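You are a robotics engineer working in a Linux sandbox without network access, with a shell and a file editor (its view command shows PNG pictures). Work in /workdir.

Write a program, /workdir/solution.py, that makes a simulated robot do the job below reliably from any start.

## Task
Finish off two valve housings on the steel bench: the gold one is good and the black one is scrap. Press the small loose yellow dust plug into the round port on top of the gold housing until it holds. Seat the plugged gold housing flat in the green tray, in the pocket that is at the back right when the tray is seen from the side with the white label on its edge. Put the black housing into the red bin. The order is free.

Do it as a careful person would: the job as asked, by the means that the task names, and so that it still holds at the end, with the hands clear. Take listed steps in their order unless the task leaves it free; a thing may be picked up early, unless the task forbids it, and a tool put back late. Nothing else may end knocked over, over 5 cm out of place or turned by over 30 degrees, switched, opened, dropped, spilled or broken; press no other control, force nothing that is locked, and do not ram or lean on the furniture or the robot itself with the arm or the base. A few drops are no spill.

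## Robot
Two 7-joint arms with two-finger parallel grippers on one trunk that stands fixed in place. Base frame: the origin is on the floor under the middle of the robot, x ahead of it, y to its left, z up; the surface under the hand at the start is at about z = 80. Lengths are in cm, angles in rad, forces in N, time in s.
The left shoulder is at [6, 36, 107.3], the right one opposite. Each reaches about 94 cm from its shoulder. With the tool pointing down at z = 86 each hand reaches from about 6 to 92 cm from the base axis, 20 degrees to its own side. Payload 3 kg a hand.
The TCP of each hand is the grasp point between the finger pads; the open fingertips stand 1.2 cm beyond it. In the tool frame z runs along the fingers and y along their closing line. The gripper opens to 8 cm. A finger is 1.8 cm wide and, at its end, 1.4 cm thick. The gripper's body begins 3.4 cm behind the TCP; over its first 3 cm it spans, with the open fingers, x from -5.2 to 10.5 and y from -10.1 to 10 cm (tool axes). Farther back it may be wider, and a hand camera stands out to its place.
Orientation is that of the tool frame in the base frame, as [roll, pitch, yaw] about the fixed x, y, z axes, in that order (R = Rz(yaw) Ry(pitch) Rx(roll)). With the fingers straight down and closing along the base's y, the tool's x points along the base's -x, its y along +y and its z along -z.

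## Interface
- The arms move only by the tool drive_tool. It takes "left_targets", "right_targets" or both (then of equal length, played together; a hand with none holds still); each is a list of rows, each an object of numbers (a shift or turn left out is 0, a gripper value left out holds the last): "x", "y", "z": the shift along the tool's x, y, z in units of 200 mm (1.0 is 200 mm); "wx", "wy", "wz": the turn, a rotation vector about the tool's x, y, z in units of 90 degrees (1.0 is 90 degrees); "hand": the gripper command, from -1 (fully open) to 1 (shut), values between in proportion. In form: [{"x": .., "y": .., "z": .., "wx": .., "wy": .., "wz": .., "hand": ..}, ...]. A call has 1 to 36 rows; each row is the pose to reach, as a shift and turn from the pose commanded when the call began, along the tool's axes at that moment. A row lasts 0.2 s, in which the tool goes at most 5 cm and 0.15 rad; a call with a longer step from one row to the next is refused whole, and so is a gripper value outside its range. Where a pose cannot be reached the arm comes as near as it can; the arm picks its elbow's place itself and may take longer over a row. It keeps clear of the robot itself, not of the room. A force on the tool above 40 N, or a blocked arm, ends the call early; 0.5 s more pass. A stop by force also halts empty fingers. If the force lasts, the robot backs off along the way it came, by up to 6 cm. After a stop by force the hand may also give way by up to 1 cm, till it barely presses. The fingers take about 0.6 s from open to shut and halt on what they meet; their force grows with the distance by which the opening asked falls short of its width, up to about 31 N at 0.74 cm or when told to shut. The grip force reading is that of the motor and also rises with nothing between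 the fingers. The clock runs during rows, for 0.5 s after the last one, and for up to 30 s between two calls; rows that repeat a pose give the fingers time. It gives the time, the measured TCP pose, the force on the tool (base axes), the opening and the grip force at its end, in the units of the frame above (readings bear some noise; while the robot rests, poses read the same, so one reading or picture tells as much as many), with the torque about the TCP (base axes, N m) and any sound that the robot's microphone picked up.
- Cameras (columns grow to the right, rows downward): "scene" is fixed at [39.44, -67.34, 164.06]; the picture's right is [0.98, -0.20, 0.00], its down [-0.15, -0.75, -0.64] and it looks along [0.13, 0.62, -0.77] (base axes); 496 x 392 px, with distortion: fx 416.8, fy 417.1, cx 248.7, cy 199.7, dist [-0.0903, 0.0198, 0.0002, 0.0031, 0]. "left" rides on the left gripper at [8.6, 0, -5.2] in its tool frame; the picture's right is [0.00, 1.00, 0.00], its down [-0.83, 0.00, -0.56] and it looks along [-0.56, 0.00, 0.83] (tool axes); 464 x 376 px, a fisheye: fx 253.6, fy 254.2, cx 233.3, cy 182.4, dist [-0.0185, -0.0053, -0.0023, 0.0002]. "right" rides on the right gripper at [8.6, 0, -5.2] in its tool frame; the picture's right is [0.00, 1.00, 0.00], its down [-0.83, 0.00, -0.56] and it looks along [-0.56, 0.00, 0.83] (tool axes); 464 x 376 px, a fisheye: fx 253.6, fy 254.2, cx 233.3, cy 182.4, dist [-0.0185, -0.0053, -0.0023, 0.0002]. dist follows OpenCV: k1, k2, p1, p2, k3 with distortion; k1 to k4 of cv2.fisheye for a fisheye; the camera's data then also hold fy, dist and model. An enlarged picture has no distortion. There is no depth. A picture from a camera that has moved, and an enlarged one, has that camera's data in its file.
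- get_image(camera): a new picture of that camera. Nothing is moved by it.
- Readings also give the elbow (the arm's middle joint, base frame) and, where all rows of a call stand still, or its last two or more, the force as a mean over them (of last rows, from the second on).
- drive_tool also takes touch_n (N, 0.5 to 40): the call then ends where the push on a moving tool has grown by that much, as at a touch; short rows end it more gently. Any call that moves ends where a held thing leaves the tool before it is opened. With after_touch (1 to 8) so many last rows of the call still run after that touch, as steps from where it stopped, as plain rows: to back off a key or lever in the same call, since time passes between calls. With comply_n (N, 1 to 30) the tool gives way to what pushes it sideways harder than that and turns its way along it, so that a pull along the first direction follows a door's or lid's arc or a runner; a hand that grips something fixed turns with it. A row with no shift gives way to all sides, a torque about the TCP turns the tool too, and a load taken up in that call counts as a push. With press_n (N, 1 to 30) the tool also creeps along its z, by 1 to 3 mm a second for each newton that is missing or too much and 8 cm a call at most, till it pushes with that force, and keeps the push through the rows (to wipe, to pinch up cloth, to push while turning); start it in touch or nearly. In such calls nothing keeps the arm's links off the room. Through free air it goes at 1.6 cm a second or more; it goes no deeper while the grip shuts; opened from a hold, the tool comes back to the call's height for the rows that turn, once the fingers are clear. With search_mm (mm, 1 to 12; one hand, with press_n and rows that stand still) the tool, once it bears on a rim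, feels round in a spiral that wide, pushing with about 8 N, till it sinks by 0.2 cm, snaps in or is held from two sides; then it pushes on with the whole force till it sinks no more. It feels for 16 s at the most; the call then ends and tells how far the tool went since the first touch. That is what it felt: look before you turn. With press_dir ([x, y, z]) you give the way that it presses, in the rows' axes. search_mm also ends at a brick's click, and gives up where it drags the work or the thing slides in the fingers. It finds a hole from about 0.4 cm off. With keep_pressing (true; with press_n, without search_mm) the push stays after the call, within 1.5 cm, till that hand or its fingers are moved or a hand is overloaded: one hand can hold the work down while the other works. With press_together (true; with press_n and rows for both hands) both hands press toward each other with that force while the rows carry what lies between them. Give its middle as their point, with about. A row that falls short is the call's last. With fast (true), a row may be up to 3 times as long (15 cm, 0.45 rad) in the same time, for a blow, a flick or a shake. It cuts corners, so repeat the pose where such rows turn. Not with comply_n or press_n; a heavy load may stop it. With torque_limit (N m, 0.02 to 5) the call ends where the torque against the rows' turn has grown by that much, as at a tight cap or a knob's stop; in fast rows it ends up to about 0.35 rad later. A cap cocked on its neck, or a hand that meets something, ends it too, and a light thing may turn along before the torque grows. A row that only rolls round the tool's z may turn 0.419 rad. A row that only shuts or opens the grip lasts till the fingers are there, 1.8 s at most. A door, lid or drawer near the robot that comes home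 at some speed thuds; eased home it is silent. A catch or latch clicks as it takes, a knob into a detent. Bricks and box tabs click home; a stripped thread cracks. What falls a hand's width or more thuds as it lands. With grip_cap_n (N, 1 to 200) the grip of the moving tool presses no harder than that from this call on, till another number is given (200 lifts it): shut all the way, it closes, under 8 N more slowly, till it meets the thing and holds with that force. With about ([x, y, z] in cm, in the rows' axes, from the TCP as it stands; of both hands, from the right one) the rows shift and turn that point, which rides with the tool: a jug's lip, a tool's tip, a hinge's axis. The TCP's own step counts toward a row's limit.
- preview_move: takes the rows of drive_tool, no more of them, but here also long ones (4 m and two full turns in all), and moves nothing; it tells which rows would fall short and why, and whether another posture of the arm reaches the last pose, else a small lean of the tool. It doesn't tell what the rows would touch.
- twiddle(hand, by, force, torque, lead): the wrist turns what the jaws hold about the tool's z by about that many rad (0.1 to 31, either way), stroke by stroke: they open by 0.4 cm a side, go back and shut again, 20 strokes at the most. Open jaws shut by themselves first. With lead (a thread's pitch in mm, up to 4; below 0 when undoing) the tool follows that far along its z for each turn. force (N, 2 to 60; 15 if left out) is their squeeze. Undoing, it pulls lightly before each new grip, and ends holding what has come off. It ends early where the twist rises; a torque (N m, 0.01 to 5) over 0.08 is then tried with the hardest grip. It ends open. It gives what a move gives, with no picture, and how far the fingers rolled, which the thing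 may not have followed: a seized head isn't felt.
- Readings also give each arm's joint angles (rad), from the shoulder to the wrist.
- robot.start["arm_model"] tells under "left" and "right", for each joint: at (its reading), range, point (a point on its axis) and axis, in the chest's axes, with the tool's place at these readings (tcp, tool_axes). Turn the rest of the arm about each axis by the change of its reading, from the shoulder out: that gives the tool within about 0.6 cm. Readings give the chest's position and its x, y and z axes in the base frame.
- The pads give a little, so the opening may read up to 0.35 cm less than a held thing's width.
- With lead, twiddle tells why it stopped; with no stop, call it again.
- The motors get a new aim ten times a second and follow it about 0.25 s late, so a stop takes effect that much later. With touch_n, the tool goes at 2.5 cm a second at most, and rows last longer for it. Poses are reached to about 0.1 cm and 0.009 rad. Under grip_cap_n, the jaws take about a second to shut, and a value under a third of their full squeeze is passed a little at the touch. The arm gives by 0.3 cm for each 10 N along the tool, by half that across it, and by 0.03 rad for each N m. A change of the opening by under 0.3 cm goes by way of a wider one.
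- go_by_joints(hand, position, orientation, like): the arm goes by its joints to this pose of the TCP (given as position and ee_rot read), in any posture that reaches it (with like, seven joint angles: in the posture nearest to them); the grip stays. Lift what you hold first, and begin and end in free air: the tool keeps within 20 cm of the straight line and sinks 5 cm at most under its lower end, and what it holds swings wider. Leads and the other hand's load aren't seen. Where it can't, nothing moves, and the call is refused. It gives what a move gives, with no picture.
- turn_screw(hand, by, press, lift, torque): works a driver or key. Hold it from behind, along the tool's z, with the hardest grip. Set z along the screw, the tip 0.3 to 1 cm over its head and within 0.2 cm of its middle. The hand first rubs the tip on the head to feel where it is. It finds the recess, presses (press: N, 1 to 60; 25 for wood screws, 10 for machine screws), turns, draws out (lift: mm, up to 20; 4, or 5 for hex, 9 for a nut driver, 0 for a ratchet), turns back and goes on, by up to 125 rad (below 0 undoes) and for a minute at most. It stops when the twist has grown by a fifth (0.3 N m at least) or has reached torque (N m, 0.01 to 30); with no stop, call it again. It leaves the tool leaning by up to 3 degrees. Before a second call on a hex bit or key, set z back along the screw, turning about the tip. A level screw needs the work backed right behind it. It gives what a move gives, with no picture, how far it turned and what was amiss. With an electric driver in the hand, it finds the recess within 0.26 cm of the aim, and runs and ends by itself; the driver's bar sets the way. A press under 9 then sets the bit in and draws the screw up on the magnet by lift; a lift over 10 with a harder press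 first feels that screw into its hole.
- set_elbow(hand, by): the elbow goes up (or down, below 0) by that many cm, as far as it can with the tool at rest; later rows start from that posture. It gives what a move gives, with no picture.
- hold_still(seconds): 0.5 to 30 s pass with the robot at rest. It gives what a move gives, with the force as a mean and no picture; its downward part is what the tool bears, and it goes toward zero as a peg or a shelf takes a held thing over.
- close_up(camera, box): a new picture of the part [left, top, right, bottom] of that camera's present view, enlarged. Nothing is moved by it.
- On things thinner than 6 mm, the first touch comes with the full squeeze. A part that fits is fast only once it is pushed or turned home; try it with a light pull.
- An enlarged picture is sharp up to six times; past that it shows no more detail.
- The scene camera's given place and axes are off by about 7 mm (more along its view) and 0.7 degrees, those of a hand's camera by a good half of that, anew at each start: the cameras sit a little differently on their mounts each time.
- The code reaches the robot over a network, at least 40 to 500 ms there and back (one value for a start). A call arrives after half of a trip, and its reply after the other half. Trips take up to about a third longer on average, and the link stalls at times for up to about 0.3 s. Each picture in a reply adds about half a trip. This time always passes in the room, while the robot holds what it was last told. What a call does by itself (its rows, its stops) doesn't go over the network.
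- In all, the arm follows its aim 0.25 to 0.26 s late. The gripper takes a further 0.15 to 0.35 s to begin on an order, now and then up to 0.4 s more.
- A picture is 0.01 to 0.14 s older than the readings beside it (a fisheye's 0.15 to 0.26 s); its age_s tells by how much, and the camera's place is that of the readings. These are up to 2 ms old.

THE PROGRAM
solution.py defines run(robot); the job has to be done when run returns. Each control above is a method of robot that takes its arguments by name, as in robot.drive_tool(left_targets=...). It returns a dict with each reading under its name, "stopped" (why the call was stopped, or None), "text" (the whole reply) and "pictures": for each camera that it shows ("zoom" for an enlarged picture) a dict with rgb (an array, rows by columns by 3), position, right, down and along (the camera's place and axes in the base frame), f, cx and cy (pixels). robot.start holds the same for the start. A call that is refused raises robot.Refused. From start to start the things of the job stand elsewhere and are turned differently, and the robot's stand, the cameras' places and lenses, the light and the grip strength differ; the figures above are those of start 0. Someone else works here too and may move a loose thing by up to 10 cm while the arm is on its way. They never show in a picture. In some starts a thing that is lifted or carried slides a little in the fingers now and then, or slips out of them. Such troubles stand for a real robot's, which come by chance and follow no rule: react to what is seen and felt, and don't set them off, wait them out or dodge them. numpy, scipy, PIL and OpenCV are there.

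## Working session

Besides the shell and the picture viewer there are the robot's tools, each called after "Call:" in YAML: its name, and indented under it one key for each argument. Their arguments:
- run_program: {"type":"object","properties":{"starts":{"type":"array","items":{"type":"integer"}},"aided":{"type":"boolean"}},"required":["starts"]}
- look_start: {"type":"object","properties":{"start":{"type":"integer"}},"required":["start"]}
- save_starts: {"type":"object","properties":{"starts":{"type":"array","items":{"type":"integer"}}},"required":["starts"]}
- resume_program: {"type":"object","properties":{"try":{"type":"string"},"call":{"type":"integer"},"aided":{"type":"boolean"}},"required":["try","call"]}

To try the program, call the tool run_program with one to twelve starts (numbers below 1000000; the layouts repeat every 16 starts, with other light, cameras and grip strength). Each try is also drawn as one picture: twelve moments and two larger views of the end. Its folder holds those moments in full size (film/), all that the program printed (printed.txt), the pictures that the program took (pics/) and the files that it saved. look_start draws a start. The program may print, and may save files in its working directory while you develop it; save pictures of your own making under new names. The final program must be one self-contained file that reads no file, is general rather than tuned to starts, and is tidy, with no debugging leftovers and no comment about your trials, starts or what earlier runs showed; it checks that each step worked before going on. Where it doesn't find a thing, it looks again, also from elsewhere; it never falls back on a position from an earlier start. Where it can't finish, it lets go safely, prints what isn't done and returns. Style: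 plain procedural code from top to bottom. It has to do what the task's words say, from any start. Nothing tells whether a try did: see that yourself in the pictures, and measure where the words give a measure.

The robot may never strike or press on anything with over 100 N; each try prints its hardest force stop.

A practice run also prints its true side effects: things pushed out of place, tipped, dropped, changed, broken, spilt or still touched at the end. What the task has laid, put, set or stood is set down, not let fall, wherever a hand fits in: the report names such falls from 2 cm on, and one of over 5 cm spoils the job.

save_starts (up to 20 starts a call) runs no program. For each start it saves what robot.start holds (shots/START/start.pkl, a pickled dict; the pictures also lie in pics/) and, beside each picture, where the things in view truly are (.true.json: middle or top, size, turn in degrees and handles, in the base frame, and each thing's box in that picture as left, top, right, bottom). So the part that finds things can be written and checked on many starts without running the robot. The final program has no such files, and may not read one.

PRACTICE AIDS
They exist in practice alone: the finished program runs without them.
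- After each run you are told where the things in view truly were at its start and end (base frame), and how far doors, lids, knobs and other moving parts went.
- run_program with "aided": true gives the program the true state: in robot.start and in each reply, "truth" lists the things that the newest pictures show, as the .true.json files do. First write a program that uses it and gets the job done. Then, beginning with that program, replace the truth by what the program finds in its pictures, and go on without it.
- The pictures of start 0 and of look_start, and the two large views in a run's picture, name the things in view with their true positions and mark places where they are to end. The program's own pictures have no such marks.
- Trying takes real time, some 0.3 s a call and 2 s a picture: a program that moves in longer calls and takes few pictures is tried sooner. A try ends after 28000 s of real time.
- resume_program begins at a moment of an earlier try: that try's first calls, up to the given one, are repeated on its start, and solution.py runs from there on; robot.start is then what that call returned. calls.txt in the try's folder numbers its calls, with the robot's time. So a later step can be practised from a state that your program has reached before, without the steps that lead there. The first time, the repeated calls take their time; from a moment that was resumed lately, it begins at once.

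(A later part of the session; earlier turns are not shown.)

View /workdir/view/m_scene0.png

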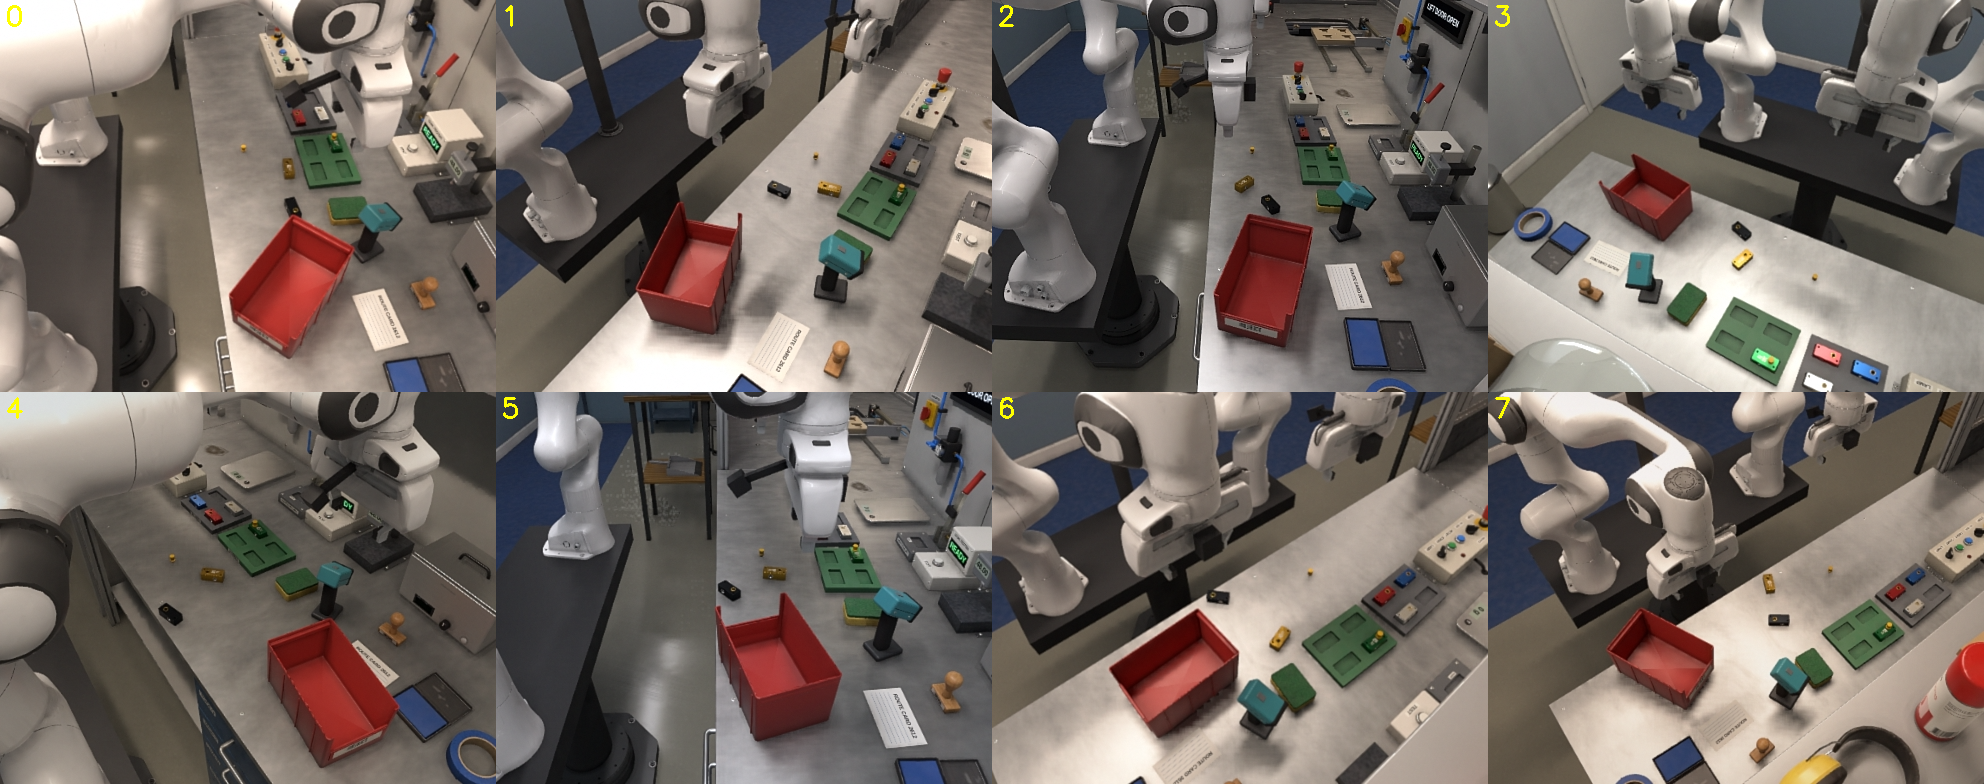

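View /workdir/view/m_left0.png

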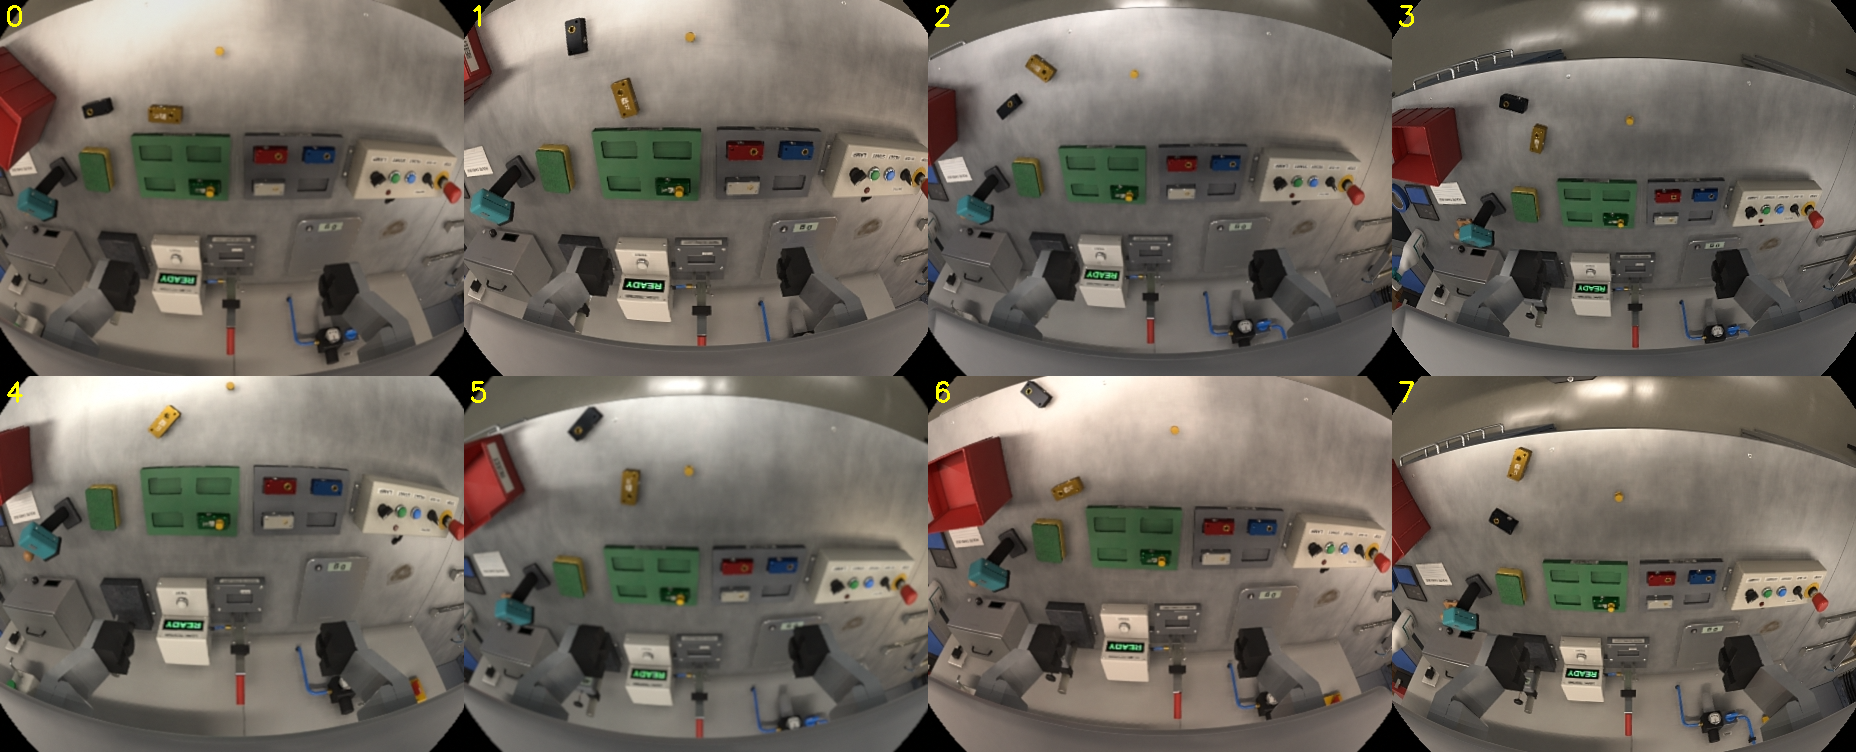

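View /workdir/view/m_scene1.png

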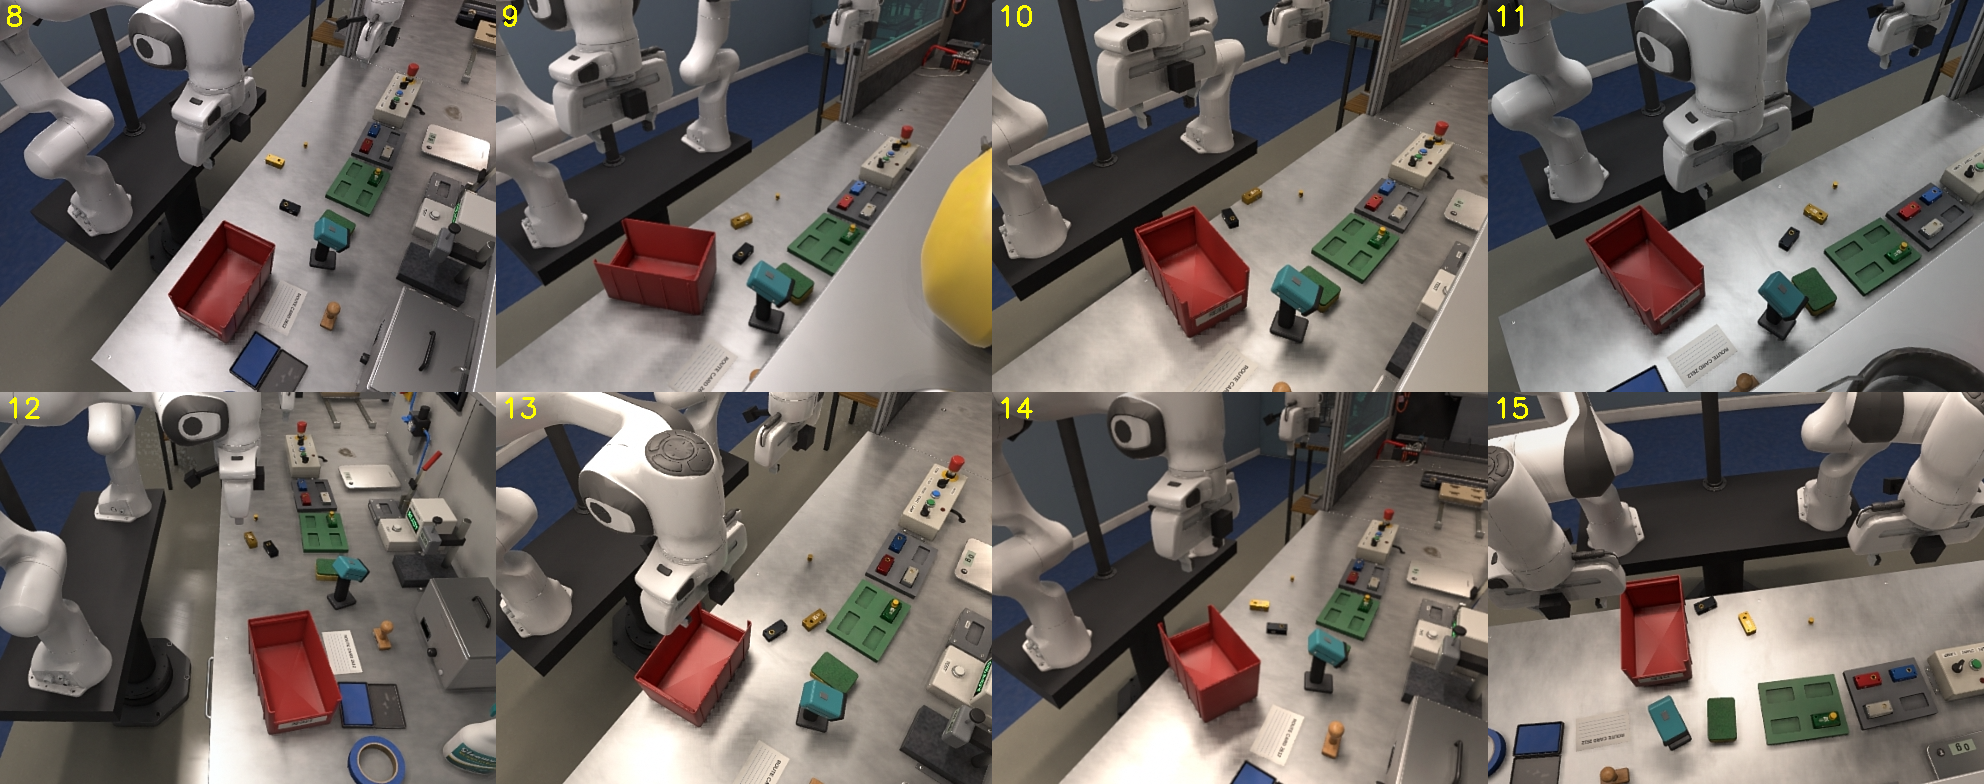

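View /workdir/view/m_right1.png

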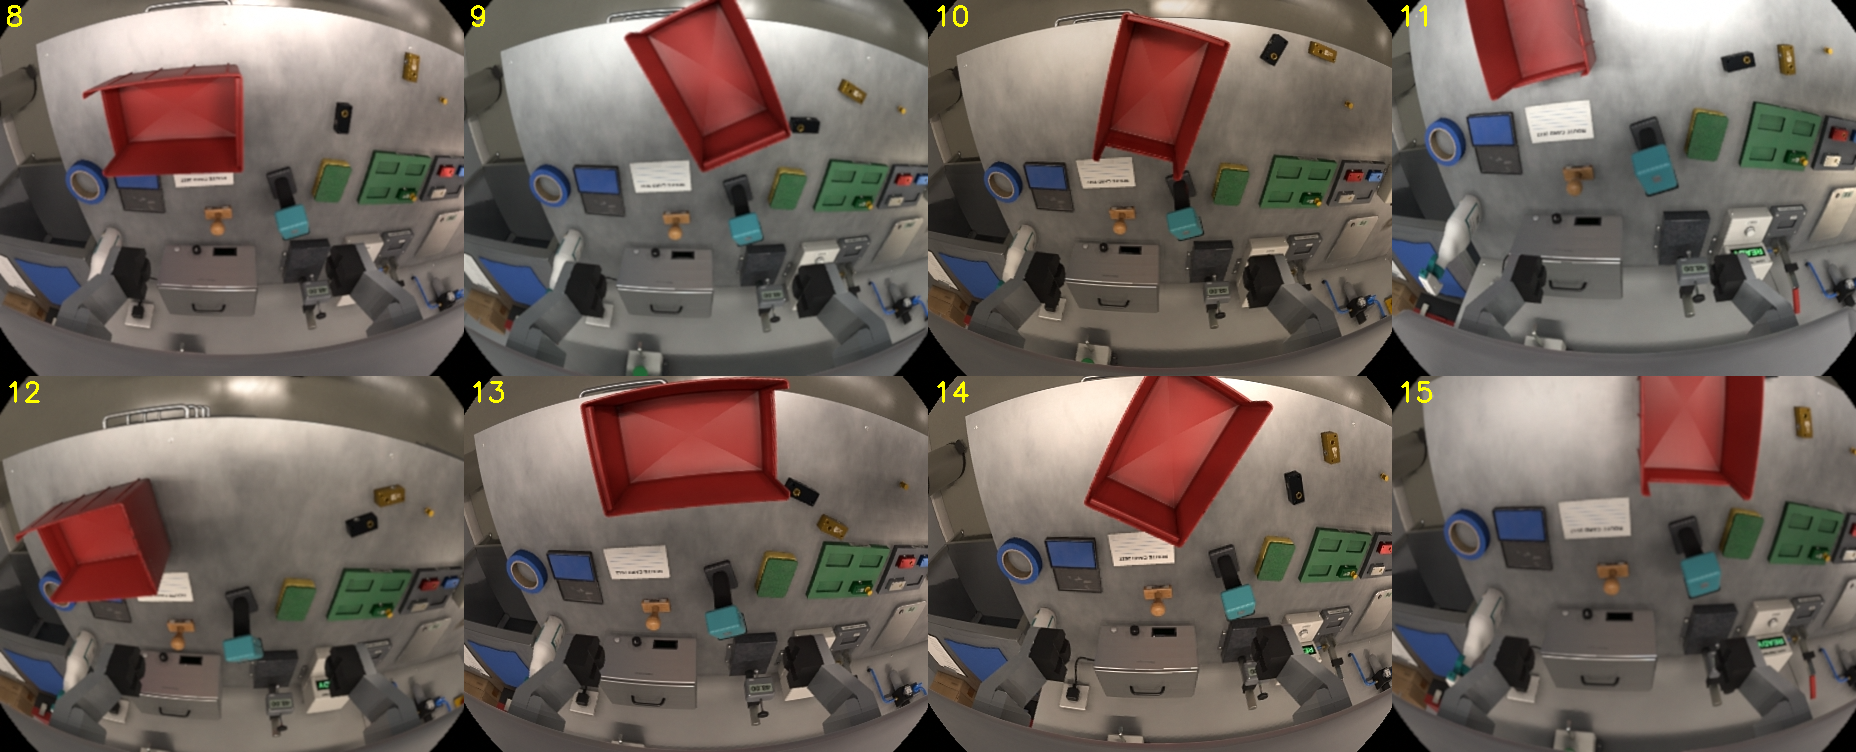

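```bash
cd /workdir; mkdir -p dev; cat > dev/lib0.py <<'E'
import numpy as np, cv2, pickle
from scipy.spatial.transform import Rotation as Rot
DOWN=np.diag([-1.,1.,-1.])
S={}
def note(r):
    S['r']=r; return r
def pose(hand):
    r=S['r']; return np.array(r[hand+'_position'],float), Rot.from_euler('xyz',r[hand+'_ee_rot']).as_matrix()
def down(yaw=0,tilt=0):
    return Rot.from_euler('z',yaw,degrees=True).as_matrix()@DOWN@Rot.from_euler('y',tilt,degrees=True).as_matrix()
def rows_to(hand,p,R,step=4.0,turn=0.13):
    p0,R0=pose(hand)
    d=R0.T@(np.array(p,float)-p0); w=Rot.from_matrix(R0.T@R).as_rotvec()
    n=int(max(1,np.ceil(np.linalg.norm(d)/step),np.ceil(np.linalg.norm(w)/turn)))
    return [dict(zip(('x','y','z','wx','wy','wz'),map(float,np.r_[d/20,w/(np.pi/2)]*k/n))) for k in range(1,n+1)]
def move(robot,hand,p,R,grip=None,step=4.0,**kw):
    rows=rows_to(hand,p,R,step)
    if grip is not None:
        for r in rows: r['hand']=grip
    r=note(robot.drive_tool(**{hand+'_targets':rows},**kw))
    q,Q=pose(hand)
    print(hand,'->',np.round(p,2),'err',np.round(q-p,2),np.round(Rot.from_matrix(Q@R.T).as_rotvec(),3),r['stopped'],r[hand+'_force'],r['time_s'],list(r['pictures']))
    return r
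def project(pic,P):
    P=np.atleast_2d(P)-pic['position']
    c=np.stack([P@pic['right'],P@pic['down'],P@pic['along']],1)
    rr=np.hypot(c[:,0],c[:,1]);th=np.arctan2(rr,c[:,2]);k=pic['dist']
    td=th*(1+k[0]*th**2+k[1]*th**4+k[2]*th**6+k[3]*th**8)
    return np.stack([pic['cx']+pic['f']*td*c[:,0]/rr,pic['cy']+pic['fy']*td*c[:,1]/rr],1)
def zoom(robot,hand,P,half):
    u,v=project(S['r']['pictures'][hand],P)[0]
    r=robot.close_up(camera=hand,box=[int(u-half),int(v-half),int(u+half),int(v+half)])
    z=r['pictures']['zoom']
    print('zoom',(u,v),{a:(b.shape if a=='rgb' else b) for a,b in z.items()})
    return z
E
cat dev/lib0.py > solution.py; cat >> solution.py <<'E'
def run(robot):
    note(robot.start)
    print([m for m in dir(robot) if not m.startswith('_')])
    r=move(robot,'left',[64,8.2,92],down(0))
    print(r['text'])
    r=note(robot.get_image(camera='left')); print(r['text'], r.keys())
    zoom(robot,'left',[64.8,8.2,82],60)
    zoom(robot,'left',[69,10,81],50)
    zoom(robot,'left',[79.8,15,83],40)
    r=move(robot,'left',[54,18,88],down(0))
    r=note(robot.get_image(camera='left'))
    zoom(robot,'left',[54,18,81],40)
    r=move(robot,'left',[50,18,86],down(0,-25))
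    r=note(robot.get_image(camera='left'))
    zoom(robot,'left',[54,18,81],40)
    r=move(robot,'left',[62,10,105],down(0,34))
    r=note(robot.get_image(camera='left'))
    r=move(robot,'left',[55,20,110],down(-90,-45))
    r=move(robot,'right',[55,-15,110],down(0,0))
    r=note(robot.get_image(camera='left'))
    r=note(robot.get_image(camera='scene'))
E
```

```text
(no output)
```

Call:
run_program:
  starts: [0]
  aided: true

```text
start 0: the program crashed; ended at 3 s after 5 calls; force stops 0; side effects: none; picture: runs/002_start0/film.png
truly, at the start (base frame, cm): valve housing middle [64.8, 8.2, 81.1], turned -96.0 degrees; green tray fourth pocket top [79.6, 5.2, 80.8], turned -92.0 degrees; valve housing middle [62.6, -5.6, 81.1], turned 95.0 degrees; reject bin top [56.1, -29.0, 80.4], turned -45.0 degrees; code reader middle [77.4, -19.9, 88.3], turned -160.0 degrees; dust plug middle [54.0, 18.0, 81.0], turned -90.0 degrees; reject bin middle [56.1, -29.0, 86.2], turned -45.0 degrees; valve housing middle [72.5, 27.2, 81.9], turned -89.0 degrees; dust plug middle [79.8, 15.9, 83.5], turned -92.0 degrees; valve housing middle [72.3, 36.6, 81.9], turned -89.0 degrees; valve housing middle [80.0, 14.6, 81.9], turned -92.0 degrees; valve housing middle [79.7, 27.4, 81.9], turned -89.0 degrees; part tray middle [76.2, 10.0, 80.8], turned -92.0 degrees; part tray middle [76.0, 32.0, 80.8], turned -89.0 degrees; sponge middle [76.0, -9.0, 81.6]; cell lamp switch middle [74.5, 48.2, 86.7], turned to 90.0 degrees (shut 0.0, open 90.0)
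truly, at the end (base frame, cm): valve housing middle [64.8, 8.2, 81.1], turned -96.0 degrees; green tray fourth pocket top [79.6, 5.2, 80.8], turned -92.0 degrees; valve housing middle [62.6, -5.6, 81.1], turned 95.0 degrees; reject bin top [56.1, -29.0, 80.4], turned -45.0 degrees; part tray middle [76.2, 10.0, 80.8], turned -92.0 degrees; dust plug middle [54.0, 18.0, 81.0], turned -90.0 degrees; dust plug middle [79.8, 15.9, 83.5], turned -92.0 degrees; valve housing middle [80.0, 14.6, 81.9], turned -92.0 degrees; valve housing middle [72.5, 27.2, 81.9], turned -89.0 degrees; sponge middle [76.0, -9.0, 81.6]; valve housing middle [79.7, 27.4, 81.9], turned -89.0 degrees; part tray middle [76.0, 32.0, 80.8], turned -89.0 degrees; valve housing middle [72.3, 36.6, 81.9], turned -89.0 degrees; code reader middle [77.4, -19.9, 88.3], turned -160.0 degrees; test button middle [99.5, 6.5, 85.2], slid to -0.0 (shut 0.0, open 0.4); reject bin middle [56.1, -29.0, 86.2], turned -45.0 degrees
truly, parts that move: cell lamp switch turns from 0 (shut) to 90 (open) degrees: 90 at the start, 90 to 90 on the way, 90 at the end; test button slides from 0 (shut) to 4 (open) mm: -0 at the start, -0 to -0 on the way, -0 at the end

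left_force: [0.8, 0.4, -0.7]
left_wrist_torque: [-0.06, -0.03, -0.01]
left_gripper_width: 8.01
left_grip_force: 0.0
left_joint angles: [0.319, 0.457, 0.14, 1.838, -0.084, 0.852, 0.499]
left_elbow: [25.58, 28.27, 131.77]
right_position: [64.17, -20.57, 121.51]
right_ee_rot: [-3.141, 0.0, -3.141]
right_force: [-0.7, 1.0, 0.7]
right_wrist_torque: [-0.01, 0.0, 0.02]
right_gripper_width: 7.98
right_grip_force: 0.1
right_joint angles: [0.182, 0.134, 0.086, 1.527, -0.012, 1.478, 0.267]
right_elbow: [18.11, -33.1, 137.42]
left joints allow a turn about the tool's z of: [4.538, -1.745]
chest position: [-0.04, 0.01, 107.29]
chest axes: [[1.0, 0.0, 0.0003], [0.0, 1.0, -0.0001], [-0.0003, 0.0001, 1.0]]
taken dict_keys(['stopped', 'text', 'taken', 'truth', 'pictures'])
zoom (np.float64(232.82899266585582), np.float64(169.84054885908418)) {'position': array([55.45,  8.24, 97.36]), 'right': array([-4.e-04,  1.e+00,  8.e-04]), 'down': array([ 8.271e-01, -1.000e-04,  5.621e-01]), 'along': array([ 5.621e-01,  8.000e-04, -8.271e-01]), 'f': 931.2, 'cx': 237.2, 'cy': 285.1, 'age_s': 0.206, 'rgb': (464, 464, 3)}
zoom (np.float64(254.36110591620292), np.float64(206.63330063404186)) {'position': array([55.45,  8.25, 97.36]), 'right': array([-6.e-04,  1.e+00,  6.e-04]), 'down': array([8.271e-01, 1.000e-04, 5.621e-01]), 'along': array([ 5.621e-01,  8.000e-04, -8.271e-01]), 'f': 1116.0, 'cx': 133.5, 'cy': 120.0, 'age_s': 0.206, 'rgb': (464, 464, 3)}
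zoom (np.float64(294.54644608034494), np.float64(292.0368579021558)) {'position': array([55.45,  8.25, 97.36]), 'right': array([-6.e-04,  1.e+00,  6.e-04]), 'down': array([8.271e-01, 1.000e-04, 5.621e-01]), 'along': array([ 5.621e-01,  8.000e-04, -8.271e-01]), 'f': 1049.7, 'cx': -68.9, 'cy': -296.5, 'age_s': 0.205, 'rgb': (464, 464, 3)}
Traceback (most recent call last):
  File "solution.py", line 45, in run
    r=move(robot,'left',[54,18,88],down(0))
  File "solution.py", line 17, in move
    rows=rows_to(hand,p,R,step)
  File "solution.py", line 12, in rows_to
    p0,R0=pose(hand)
          ~~~~^^^^^^
  File "solution.py", line 8, in pose
    r=S['r']; return np.array(r[hand+'_position'],float), Rot.from_euler('xyz',r[hand+'_ee_rot']).as_matrix()
                              ~^^^^^^^^^^^^^^^^^^
KeyError: 'left_position'
```

Call:
run_program:
  starts: [0]
  aided: true

```text
start 0: the program ran to its end; ended at 16 s after 17 calls; force stops 0; side effects: none; picture: runs/003_start0/film.png
truly, at the start (base frame, cm): valve housing middle [64.8, 8.2, 81.1], turned -96.0 degrees; green tray fourth pocket top [79.6, 5.2, 80.8], turned -92.0 degrees; valve housing middle [62.6, -5.6, 81.1], turned 95.0 degrees; reject bin top [56.1, -29.0, 80.4], turned -45.0 degrees; code reader middle [77.4, -19.9, 88.3], turned -160.0 degrees; dust plug middle [54.0, 18.0, 81.0], turned -90.0 degrees; reject bin middle [56.1, -29.0, 86.2], turned -45.0 degrees; valve housing middle [72.5, 27.2, 81.9], turned -89.0 degrees; dust plug middle [79.8, 15.9, 83.5], turned -92.0 degrees; valve housing middle [72.3, 36.6, 81.9], turned -89.0 degrees; valve housing middle [80.0, 14.6, 81.9], turned -92.0 degrees; valve housing middle [79.7, 27.4, 81.9], turned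 -89.0 degrees; part tray middle [76.2, 10.0, 80.8], turned -92.0 degrees; part tray middle [76.0, 32.0, 80.8], turned -89.0 degrees; sponge middle [76.0, -9.0, 81.6]; cell lamp switch middle [74.5, 48.2, 86.7], turned to 90.0 degrees (shut 0.0, open 90.0)
truly, at the end (base frame, cm): valve housing middle [64.8, 8.2, 81.1], turned -96.0 degrees; green tray fourth pocket top [79.6, 5.2, 80.8], turned -92.0 degrees; valve housing middle [62.6, -5.6, 81.1], turned 95.0 degrees; reject bin top [56.1, -29.0, 80.4], turned -45.0 degrees; dust plug middle [54.0, 18.0, 81.0], turned -90.0 degrees; reject bin middle [56.1, -29.0, 86.2], turned -45.0 degrees; code reader middle [77.4, -19.9, 88.3], turned -160.0 degrees; valve housing middle [72.5, 27.2, 81.9], turned -89.0 degrees; sponge middle [76.0, -9.0, 81.6]; dust plug middle [79.8, 15.9, 83.5], turned -92.0 degrees; valve housing middle [72.3, 36.6, 81.9], turned -89.0 degrees; part tray middle [76.2, 10.0, 80.8], turned -92.0 degrees; valve housing middle [80.0, 14.6, 81.9], turned -92.0 degrees; part tray middle [76.0, 32.0, 80.8], turned -89.0 degrees; valve housing middle [79.7, 27.4, 81.9], turned -89.0 degrees; cell lamp switch middle [74.5, 48.2, 86.7], turned to 90.0 degrees (shut 0.0, open 90.0)
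truly, parts that move: cell lamp switch turns from 0 (shut) to 90 (open) degrees: 90 at the start, 90 to 90 on the way, 90 at the end; test button slides from 0 (shut) to 4 (open) mm: -0 at the start, -0 to -0 on the way, -0 at the end
['Refused', 'start']
left -> [64.   8.2 92. ] err [-0.01  0.02  0.27] [ 0.002 -0.    -0.001] None [0.9, 0.3, -0.6] 2.2 []
taken dict_keys(['stopped', 'text', 'taken', 'truth', 'pictures'])
zoom (np.float64(232.38401709804842), np.float64(169.88811688126003)) {'position': array([55.44,  8.26, 97.36]), 'right': array([-4.e-04,  1.e+00,  8.e-04]), 'down': array([ 8.271e-01, -1.000e-04,  5.621e-01]), 'along': array([ 0.5621,  0.0009, -0.8271]), 'f': 931.2, 'cx': 237.2, 'cy': 285.1, 'age_s': 0.206, 'rgb': (464, 464, 3)}
zoom (np.float64(253.9713420853638), np.float64(206.6491839315633)) {'position': array([55.44,  8.27, 97.37]), 'right': array([-5.e-04,  1.e+00,  6.e-04]), 'down': array([8.271e-01, 1.000e-04, 5.621e-01]), 'along': array([ 5.621e-01,  8.000e-04, -8.271e-01]), 'f': 1116.0, 'cx': 138.2, 'cy': 120.3, 'age_s': 0.196, 'rgb': (464, 464, 3)}
zoom (np.float64(294.24267803564044), np.float64(292.0207753758131)) {'position': array([55.44,  8.27, 97.37]), 'right': array([-6.e-04,  1.e+00,  6.e-04]), 'down': array([8.271e-01, 1.000e-04, 5.621e-01]), 'along': array([ 5.621e-01,  8.000e-04, -8.271e-01]), 'f': 1049.7, 'cx': -68.9, 'cy': -296.5, 'age_s': 0.205, 'rgb': (464, 464, 3)}
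left -> [54 18 88] err [ 0.06  0.23 -0.27] [-0.002 -0.003  0.   ] None [0.4, 1.0, 0.3] 4.4 []
zoom (np.float64(228.58176131970404), np.float64(187.13002808181858)) {'position': array([45.56, 18.24, 92.87]), 'right': array([-6.e-04,  1.e+00,  6.e-04]), 'down': array([8.269e-01, 2.000e-04, 5.623e-01]), 'along': array([ 5.623e-01,  8.000e-04, -8.269e-01]), 'f': 1440.1, 'cx': 263.2, 'cy': 204.9, 'age_s': 0.182, 'rgb': (464, 464, 3)}
left -> [50 18 86] err [-0.14 -0.1  -0.02] [-0.003  0.001  0.   ] None [-0.1, -0.6, -0.5] 6.6 []
zoom (np.float64(234.1057838011915), np.float64(216.57418206153935)) {'position': array([39.95, 17.9 , 87.05]), 'right': array([-1.7e-03,  1.0e+00, -9.0e-04]), 'down': array([0.5151, 0.0017, 0.8572]), 'along': array([ 0.8572,  0.001 , -0.5151]), 'f': 1412.5, 'cx': 227.7, 'cy': 36.9, 'age_s': 0.182, 'rgb': (464, 464, 3)}
left -> [ 62  10 105] err [-0.01 -0.12 -0.01] [ 0.003 -0.001 -0.002] None [1.4, -1.0, -0.2] 9.7 []
left -> [ 55  20 110] err [ 0.1  -0.04  0.02] [-0.002  0.001 -0.001] None [-0.6, 0.2, -0.7] 13.8 []
right -> [ 55 -15 110] err [ 0.02  0.11 -0.04] [-0.002 -0.002 -0.002] None [-0.5, 0.6, 0.7] 15.2 []
```

```bash
cd /workdir; cat > dev/mont.py <<'E'
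import sys,cv2,numpy as np,glob,os
out=sys.argv[1]; cols=int(sys.argv[2]); files=[]
for a in sys.argv[3:]: files+=sorted(glob.glob(a))
sc=float(os.environ.get('SC',1))
ims=[]
for f in files:
    im=cv2.imread(f)
    if sc!=1: im=cv2.resize(im,None,fx=sc,fy=sc,interpolation=cv2.INTER_AREA if sc<1 else cv2.INTER_CUBIC)
    cv2.putText(im,os.path.basename(f)[:-4],(3,14),0,0.5,(0,255,255),1); ims.append(im)
h=max(i.shape[0] for i in ims);w=max(i.shape[1] for i in ims)
ims=[np.pad(i,((0,h-i.shape[0]),(0,w-i.shape[1]),(0,0))) for i in ims]
while len(ims)%cols: ims.append(np.zeros_like(ims[0]))
cv2.imwrite(out,np.vstack([np.hstack(ims[i:i+cols]) for i in range(0,len(ims),cols)]))
E
python3 dev/mont.py view/a.png 4 'runs/003_start0/pics/00[1-9]*.png' 'runs/003_start0/pics/01*.png'
```

```text
(no output)
```

View /workdir/view/a.png

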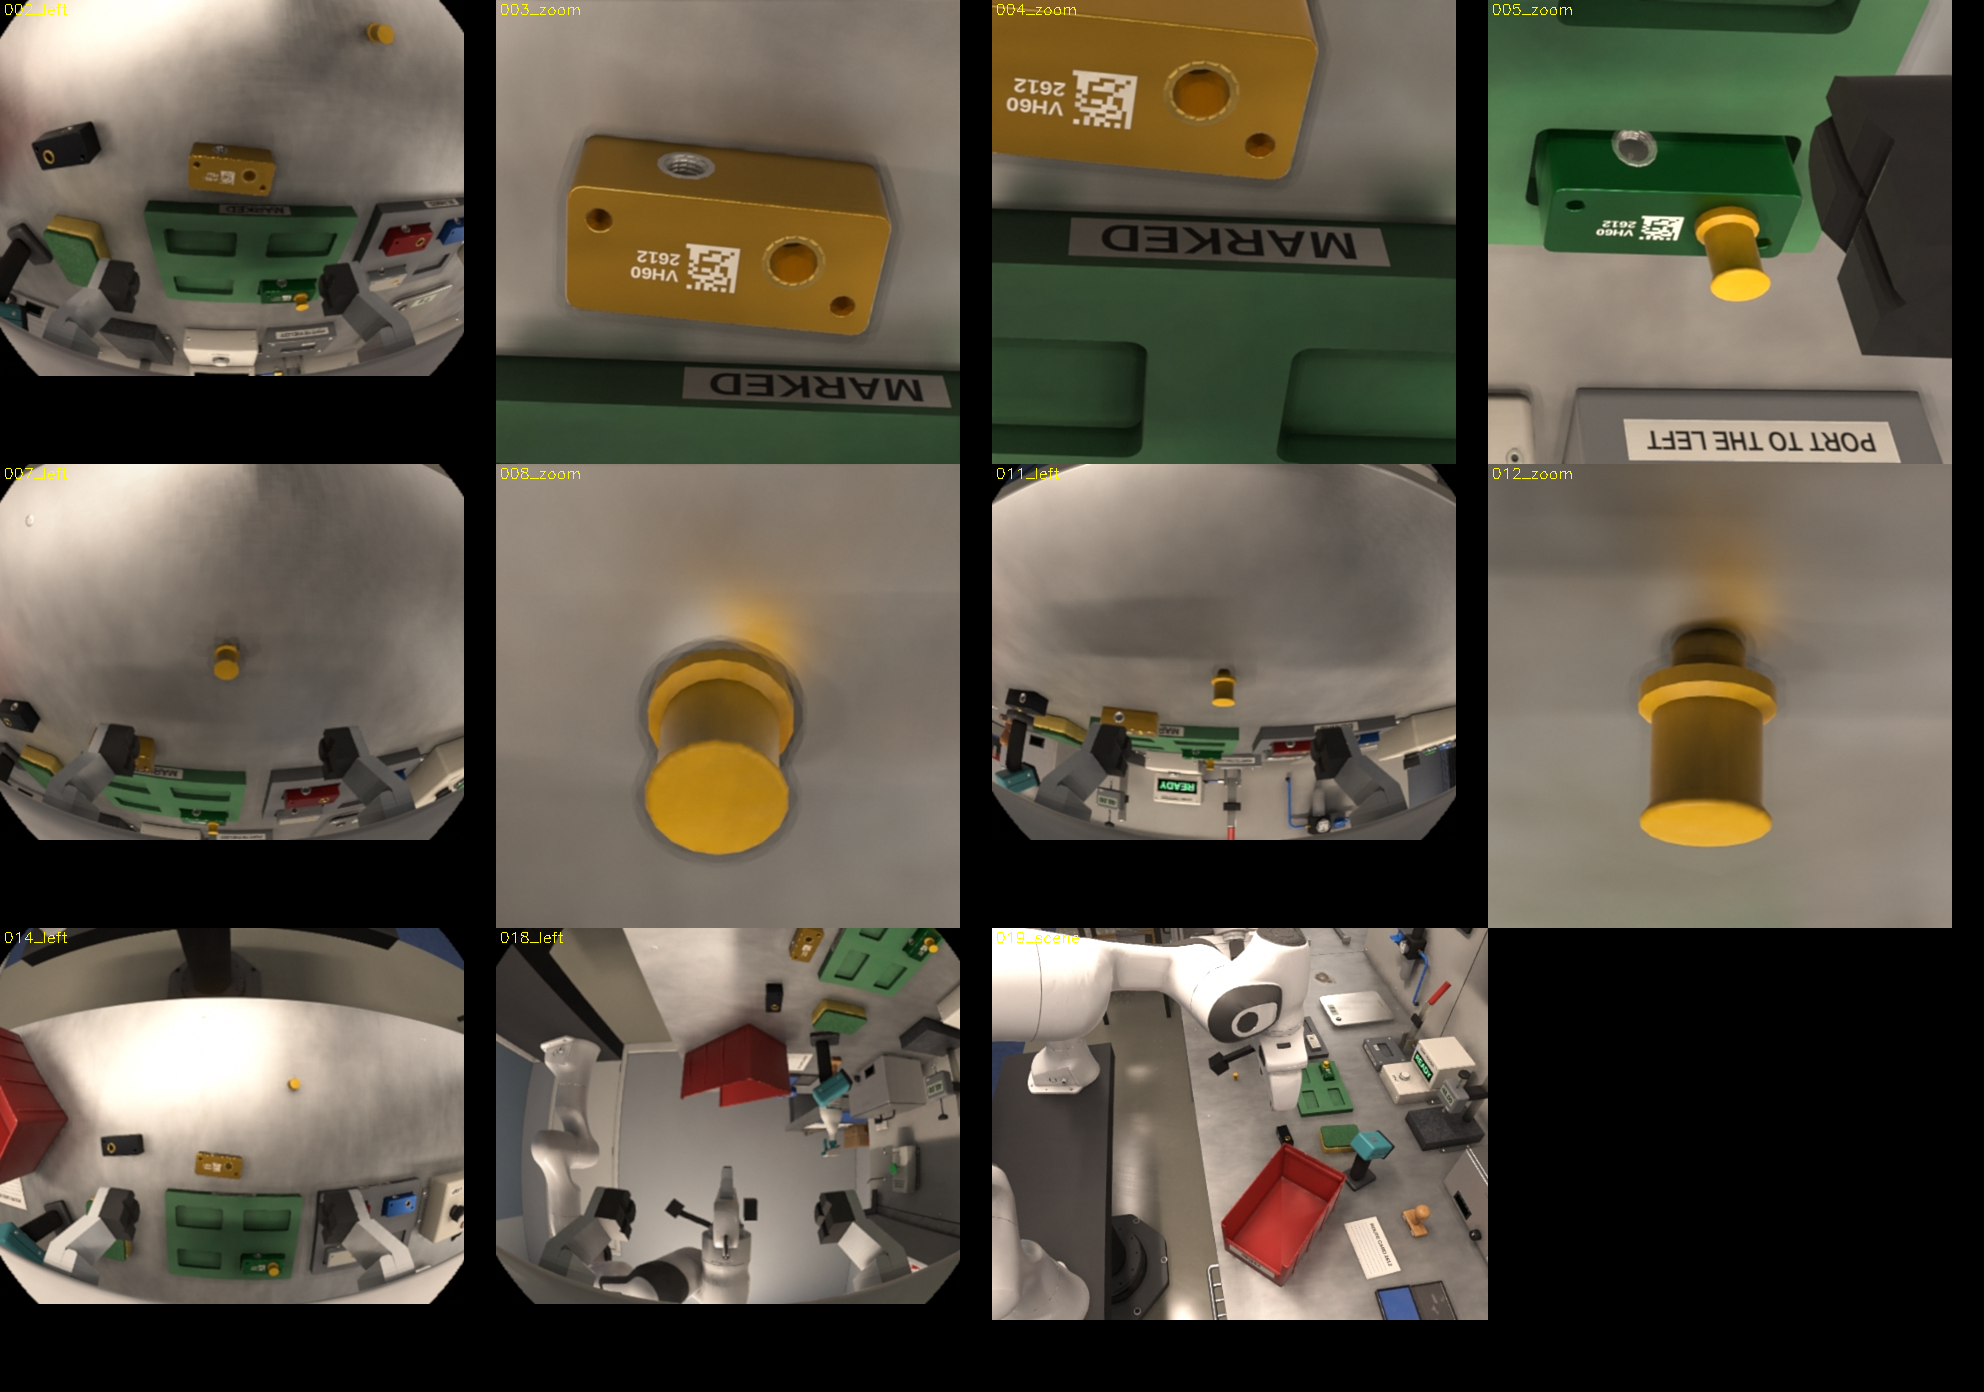

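```bash
cd /workdir; cat dev/lib0.py > solution.py; cat >> solution.py <<'E'
def run(robot):
    note(robot.start)
    r=move(robot,'left',[55,20,110],down(-90,-56))
    r=move(robot,'right',[55,-15,108],down(0,0))
    r=note(robot.get_image(camera='left'))
    zoom(robot,'left',[53,-15,116],75)
    print(pose('right'))
    r=move(robot,'right',[55,-15,108],down(90,0))
    r=note(robot.get_image(camera='left'))
    zoom(robot,'left',[55,-15,116],90)
    r=move(robot,'right',[55,-15,108],down(-90,0))
    r=note(robot.get_image(camera='left'))
    zoom(robot,'left',[55,-15,116],90)
    r=move(robot,'right',[55,-15,108],down(0,0),grip=1)
    r=note(robot.get_image(camera='right'))
    r=move(robot,'left',[55,25,110],down(0,0))
    r=move(robot,'right',[56,-29,108],down(0,34),grip=-1)
    r=note(robot.get_image(camera='right'))
    r=move(robot,'right',[40,-45,98],down(45,-20))
    r=note(robot.get_image(camera='right'))
    zoom(robot,'right',[52,-33,86],110)
    r=move(robot,'right',[44,-17,100],down(-45,-20))
    r=note(robot.get_image(camera='right'))
    zoom(robot,'right',[56,-29,86],130)
E
```

```text
(no output)
```

Call:
run_program:
  starts: [0]
  aided: true

```text
start 0: the program ran to its end; ended at 28 s after 21 calls; force stops 0; side effects: none; picture: runs/004_start0/film.png
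truly, at the start (base frame, cm): valve housing middle [64.8, 8.2, 81.1], turned -96.0 degrees; green tray fourth pocket top [79.6, 5.2, 80.8], turned -92.0 degrees; valve housing middle [62.6, -5.6, 81.1], turned 95.0 degrees; reject bin top [56.1, -29.0, 80.4], turned -45.0 degrees; code reader middle [77.4, -19.9, 88.3], turned -160.0 degrees; dust plug middle [54.0, 18.0, 81.0], turned -90.0 degrees; reject bin middle [56.1, -29.0, 86.2], turned -45.0 degrees; valve housing middle [72.5, 27.2, 81.9], turned -89.0 degrees; dust plug middle [79.8, 15.9, 83.5], turned -92.0 degrees; valve housing middle [72.3, 36.6, 81.9], turned -89.0 degrees; valve housing middle [80.0, 14.6, 81.9], turned -92.0 degrees; valve housing middle [79.7, 27.4, 81.9], turned -89.0 degrees; part tray middle [76.2, 10.0, 80.8], turned -92.0 degrees; part tray middle [76.0, 32.0, 80.8], turned -89.0 degrees; sponge middle [76.0, -9.0, 81.6]; cell lamp switch middle [74.5, 48.2, 86.7], turned to 90.0 degrees (shut 0.0, open 90.0)
truly, at the end (base frame, cm): valve housing middle [64.8, 8.2, 81.1], turned -96.0 degrees; green tray fourth pocket top [79.6, 5.2, 80.8], turned -92.0 degrees; valve housing middle [62.6, -5.6, 81.1], turned 95.0 degrees; reject bin top [56.1, -29.0, 80.4], turned -45.0 degrees; reject bin middle [56.1, -29.0, 86.2], turned -45.0 degrees; dust plug middle [54.0, 18.0, 81.0], turned -90.0 degrees; code reader middle [77.4, -19.9, 88.3], turned -160.0 degrees; sponge middle [76.0, -9.0, 81.6]; part tray middle [76.0, 32.0, 80.8], turned -89.0 degrees; dust plug middle [79.8, 15.9, 83.5], turned -92.0 degrees; valve housing middle [80.0, 14.6, 81.9], turned -92.0 degrees; part tray middle [76.2, 10.0, 80.8], turned -92.0 degrees; route card middle [74.0, -37.0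, 80.1], turned -87.0 degrees; rubber stamp middle [85.0, -34.0, 83.9], turned -86.0 degrees
truly, parts that move: cell lamp switch turns from 0 (shut) to 90 (open) degrees: 90 at the start, 90 to 90 on the way, 90 at the end
8027269424986), np.float64(239.767463077169)) {'position': array([ 55.11,  29.15, 105.67]), 'right': array([1.    , 0.0044, 0.0035]), 'down': array([-0.0035,  0.0037,  1.    ]), 'along': array([ 0.0044, -1.    ,  0.0037]), 'f': 679.6, 'cx': 275.9, 'cy': 52.3, 'age_s': 0.18, 'rgb': (464, 464, 3)}
(array([ 55.14, -14.88, 108.05]), array([[-9.99997824e-01, -5.91468145e-04,  2.00034920e-03],
       [-5.92652370e-04,  9.99999649e-01, -5.91468145e-04],
       [-1.99999867e-03, -5.92652370e-04, -9.99997824e-01]]))
right -> [ 55 -15 108] err [-0.15 -0.01 -0.03] [-0.     0.004  0.002] None [0.8, 0.1, 0.4] 8.7 []
zoom (np.float64(231.7891093772304), np.float64(239.80634312528366)) {'position': array([ 55.11,  29.15, 105.67]), 'right': array([1.    , 0.0044, 0.0035]), 'down': array([-0.0035,  0.0038,  1.    ]), 'along': array([ 0.0043, -1.    ,  0.0038]), 'f': 542.6, 'cx': 238.5, 'cy': 80.5, 'age_s': 0.184, 'rgb': (464, 464, 3)}
right -> [ 55 -15 108] err [ 0.02 -0.13 -0.01] [ 0.005 -0.002  0.   ] None [1.0, -1.0, 0.5] 17.5 []
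zoom (np.float64(231.63350613064813), np.float64(239.91188709910614)) {'position': array([ 55.13,  29.17, 105.66]), 'right': array([1.    , 0.0044, 0.0034]), 'down': array([-0.0034,  0.0038,  1.    ]), 'along': array([ 0.0043, -1.    ,  0.0038]), 'f': 542.6, 'cx': 238.5, 'cy': 80.5, 'age_s': 0.198, 'rgb': (464, 464, 3)}
right -> [ 55 -15 108] err [-0.07 -0.02 -0.02] [-0.    -0.003 -1.372] None [0.0, 0.3, 0.2] 19.8 []
left -> [ 55  25 110] err [ 0.02 -0.04  0.02] [0.    0.004 0.002] None [1.2, -0.1, 0.6] 23.5 []
right -> [ 56 -29 108] err [-1.16 13.99  0.  ] [-0.411 -0.493 -1.327] None [0.5, -0.6, -0.6] 24.9 []
right -> [ 40 -45  98] err [14.71 29.92 10.01] [ 0.117  0.41  -2.132] None [-0.4, 0.0, -0.8] 25.9 []
zoom (np.float64(192.04520609814114), np.float64(222.22548376936015)) {'position': array([ 53.06,  -6.7 , 113.18]), 'right': array([ 0.98  ,  0.199 , -0.0059]), 'down': array([ 0.1679, -0.8105,  0.5611]), 'along': array([ 0.1069, -0.551 , -0.8277]), 'f': 408.7, 'cx': 332.8, 'cy': 134.9, 'age_s': 0.246, 'rgb': (464, 464, 3)}
right -> [ 44 -17 100] err [10.39  1.99  7.8 ] [ 0.309  0.163 -0.572] None [-0.7, 0.8, -0.3] 27.2 []
zoom (np.float64(222.97784532447065), np.float64(207.3263398575598)) {'position': array([ 52.63,  -6.63, 112.97]), 'right': array([0.9783, 0.2075, 0.0025]), 'down': array([ 0.17  , -0.8082,  0.5639]), 'along': array([ 0.1191, -0.5511, -0.8258]), 'f': 342.9, 'cx': 257.5, 'cy': 177.7, 'age_s': 0.235, 'rgb': (464, 464, 3)}
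```

```bash
cd /workdir; head -8 runs/004_start0/printed.txt; SC=1.4 python3 dev/mont.py view/a.png 3 'runs/004_start0/pics/00[1-9]*zoom.png' 'runs/004_start0/pics/01[0-2]*zoom.png'  'runs/004_start0/pics/01[2-9]*right.png'; ls runs/004_start0/pics
```

```text
left -> [ 55  20 110] err [-0.01 -0.01  0.02] [-0.002 -0.007 -0.   ] None [-1.5, -0.3, -0.2] 3.4 []
right -> [ 55 -15 108] err [0.14 0.12 0.05] [-0.001 -0.002  0.001] None [0.2, -0.8, 0.2] 5.0 []
zoom (np.float64(220.58027269424986), np.float64(239.767463077169)) {'position': array([ 55.11,  29.15, 105.67]), 'right': array([1.    , 0.0044, 0.0035]), 'down': array([-0.0035,  0.0037,  1.    ]), 'along': array([ 0.0044, -1.    ,  0.0037]), 'f': 679.6, 'cx': 275.9, 'cy': 52.3, 'age_s': 0.18, 'rgb': (464, 464, 3)}
(array([ 55.14, -14.88, 108.05]), array([[-9.99997824e-01, -5.91468145e-04,  2.00034920e-03],
       [-5.92652370e-04,  9.99999649e-01, -5.91468145e-04],
       [-1.99999867e-03, -5.92652370e-04, -9.99997824e-01]]))
right -> [ 55 -15 108] err [-0.15 -0.01 -0.03] [-0.     0.004  0.002] None [0.8, 0.1, 0.4] 8.7 []
zoom (np.float64(231.7891093772304), np.float64(239.80634312528366)) {'position': array([ 55.11,  29.15, 105.67]), 'right': array([1.    , 0.0044, 0.0035]), 'down': array([-0.0035,  0.0038,  1.    ]), 'along': array([ 0.0043, -1.    ,  0.0038]), 'f': 542.6, 'cx': 238.5, 'cy': 80.5, 'age_s': 0.184, 'rgb': (464, 464, 3)}
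000_left.json
000_left.png
000_right.json
000_right.png
000_scene.json
000_scene.png
004_left.json
004_left.png
005_zoom.json
005_zoom.png
007_left.json
007_left.png
008_zoom.json
008_zoom.png
011_left.json
011_left.png
012_zoom.json
012_zoom.png
014_right.json
014_right.png
018_right.json
018_right.png
020_right.json
020_right.png
021_zoom.json
021_zoom.png
023_right.json
023_right.png
024_zoom.json
024_zoom.png
```

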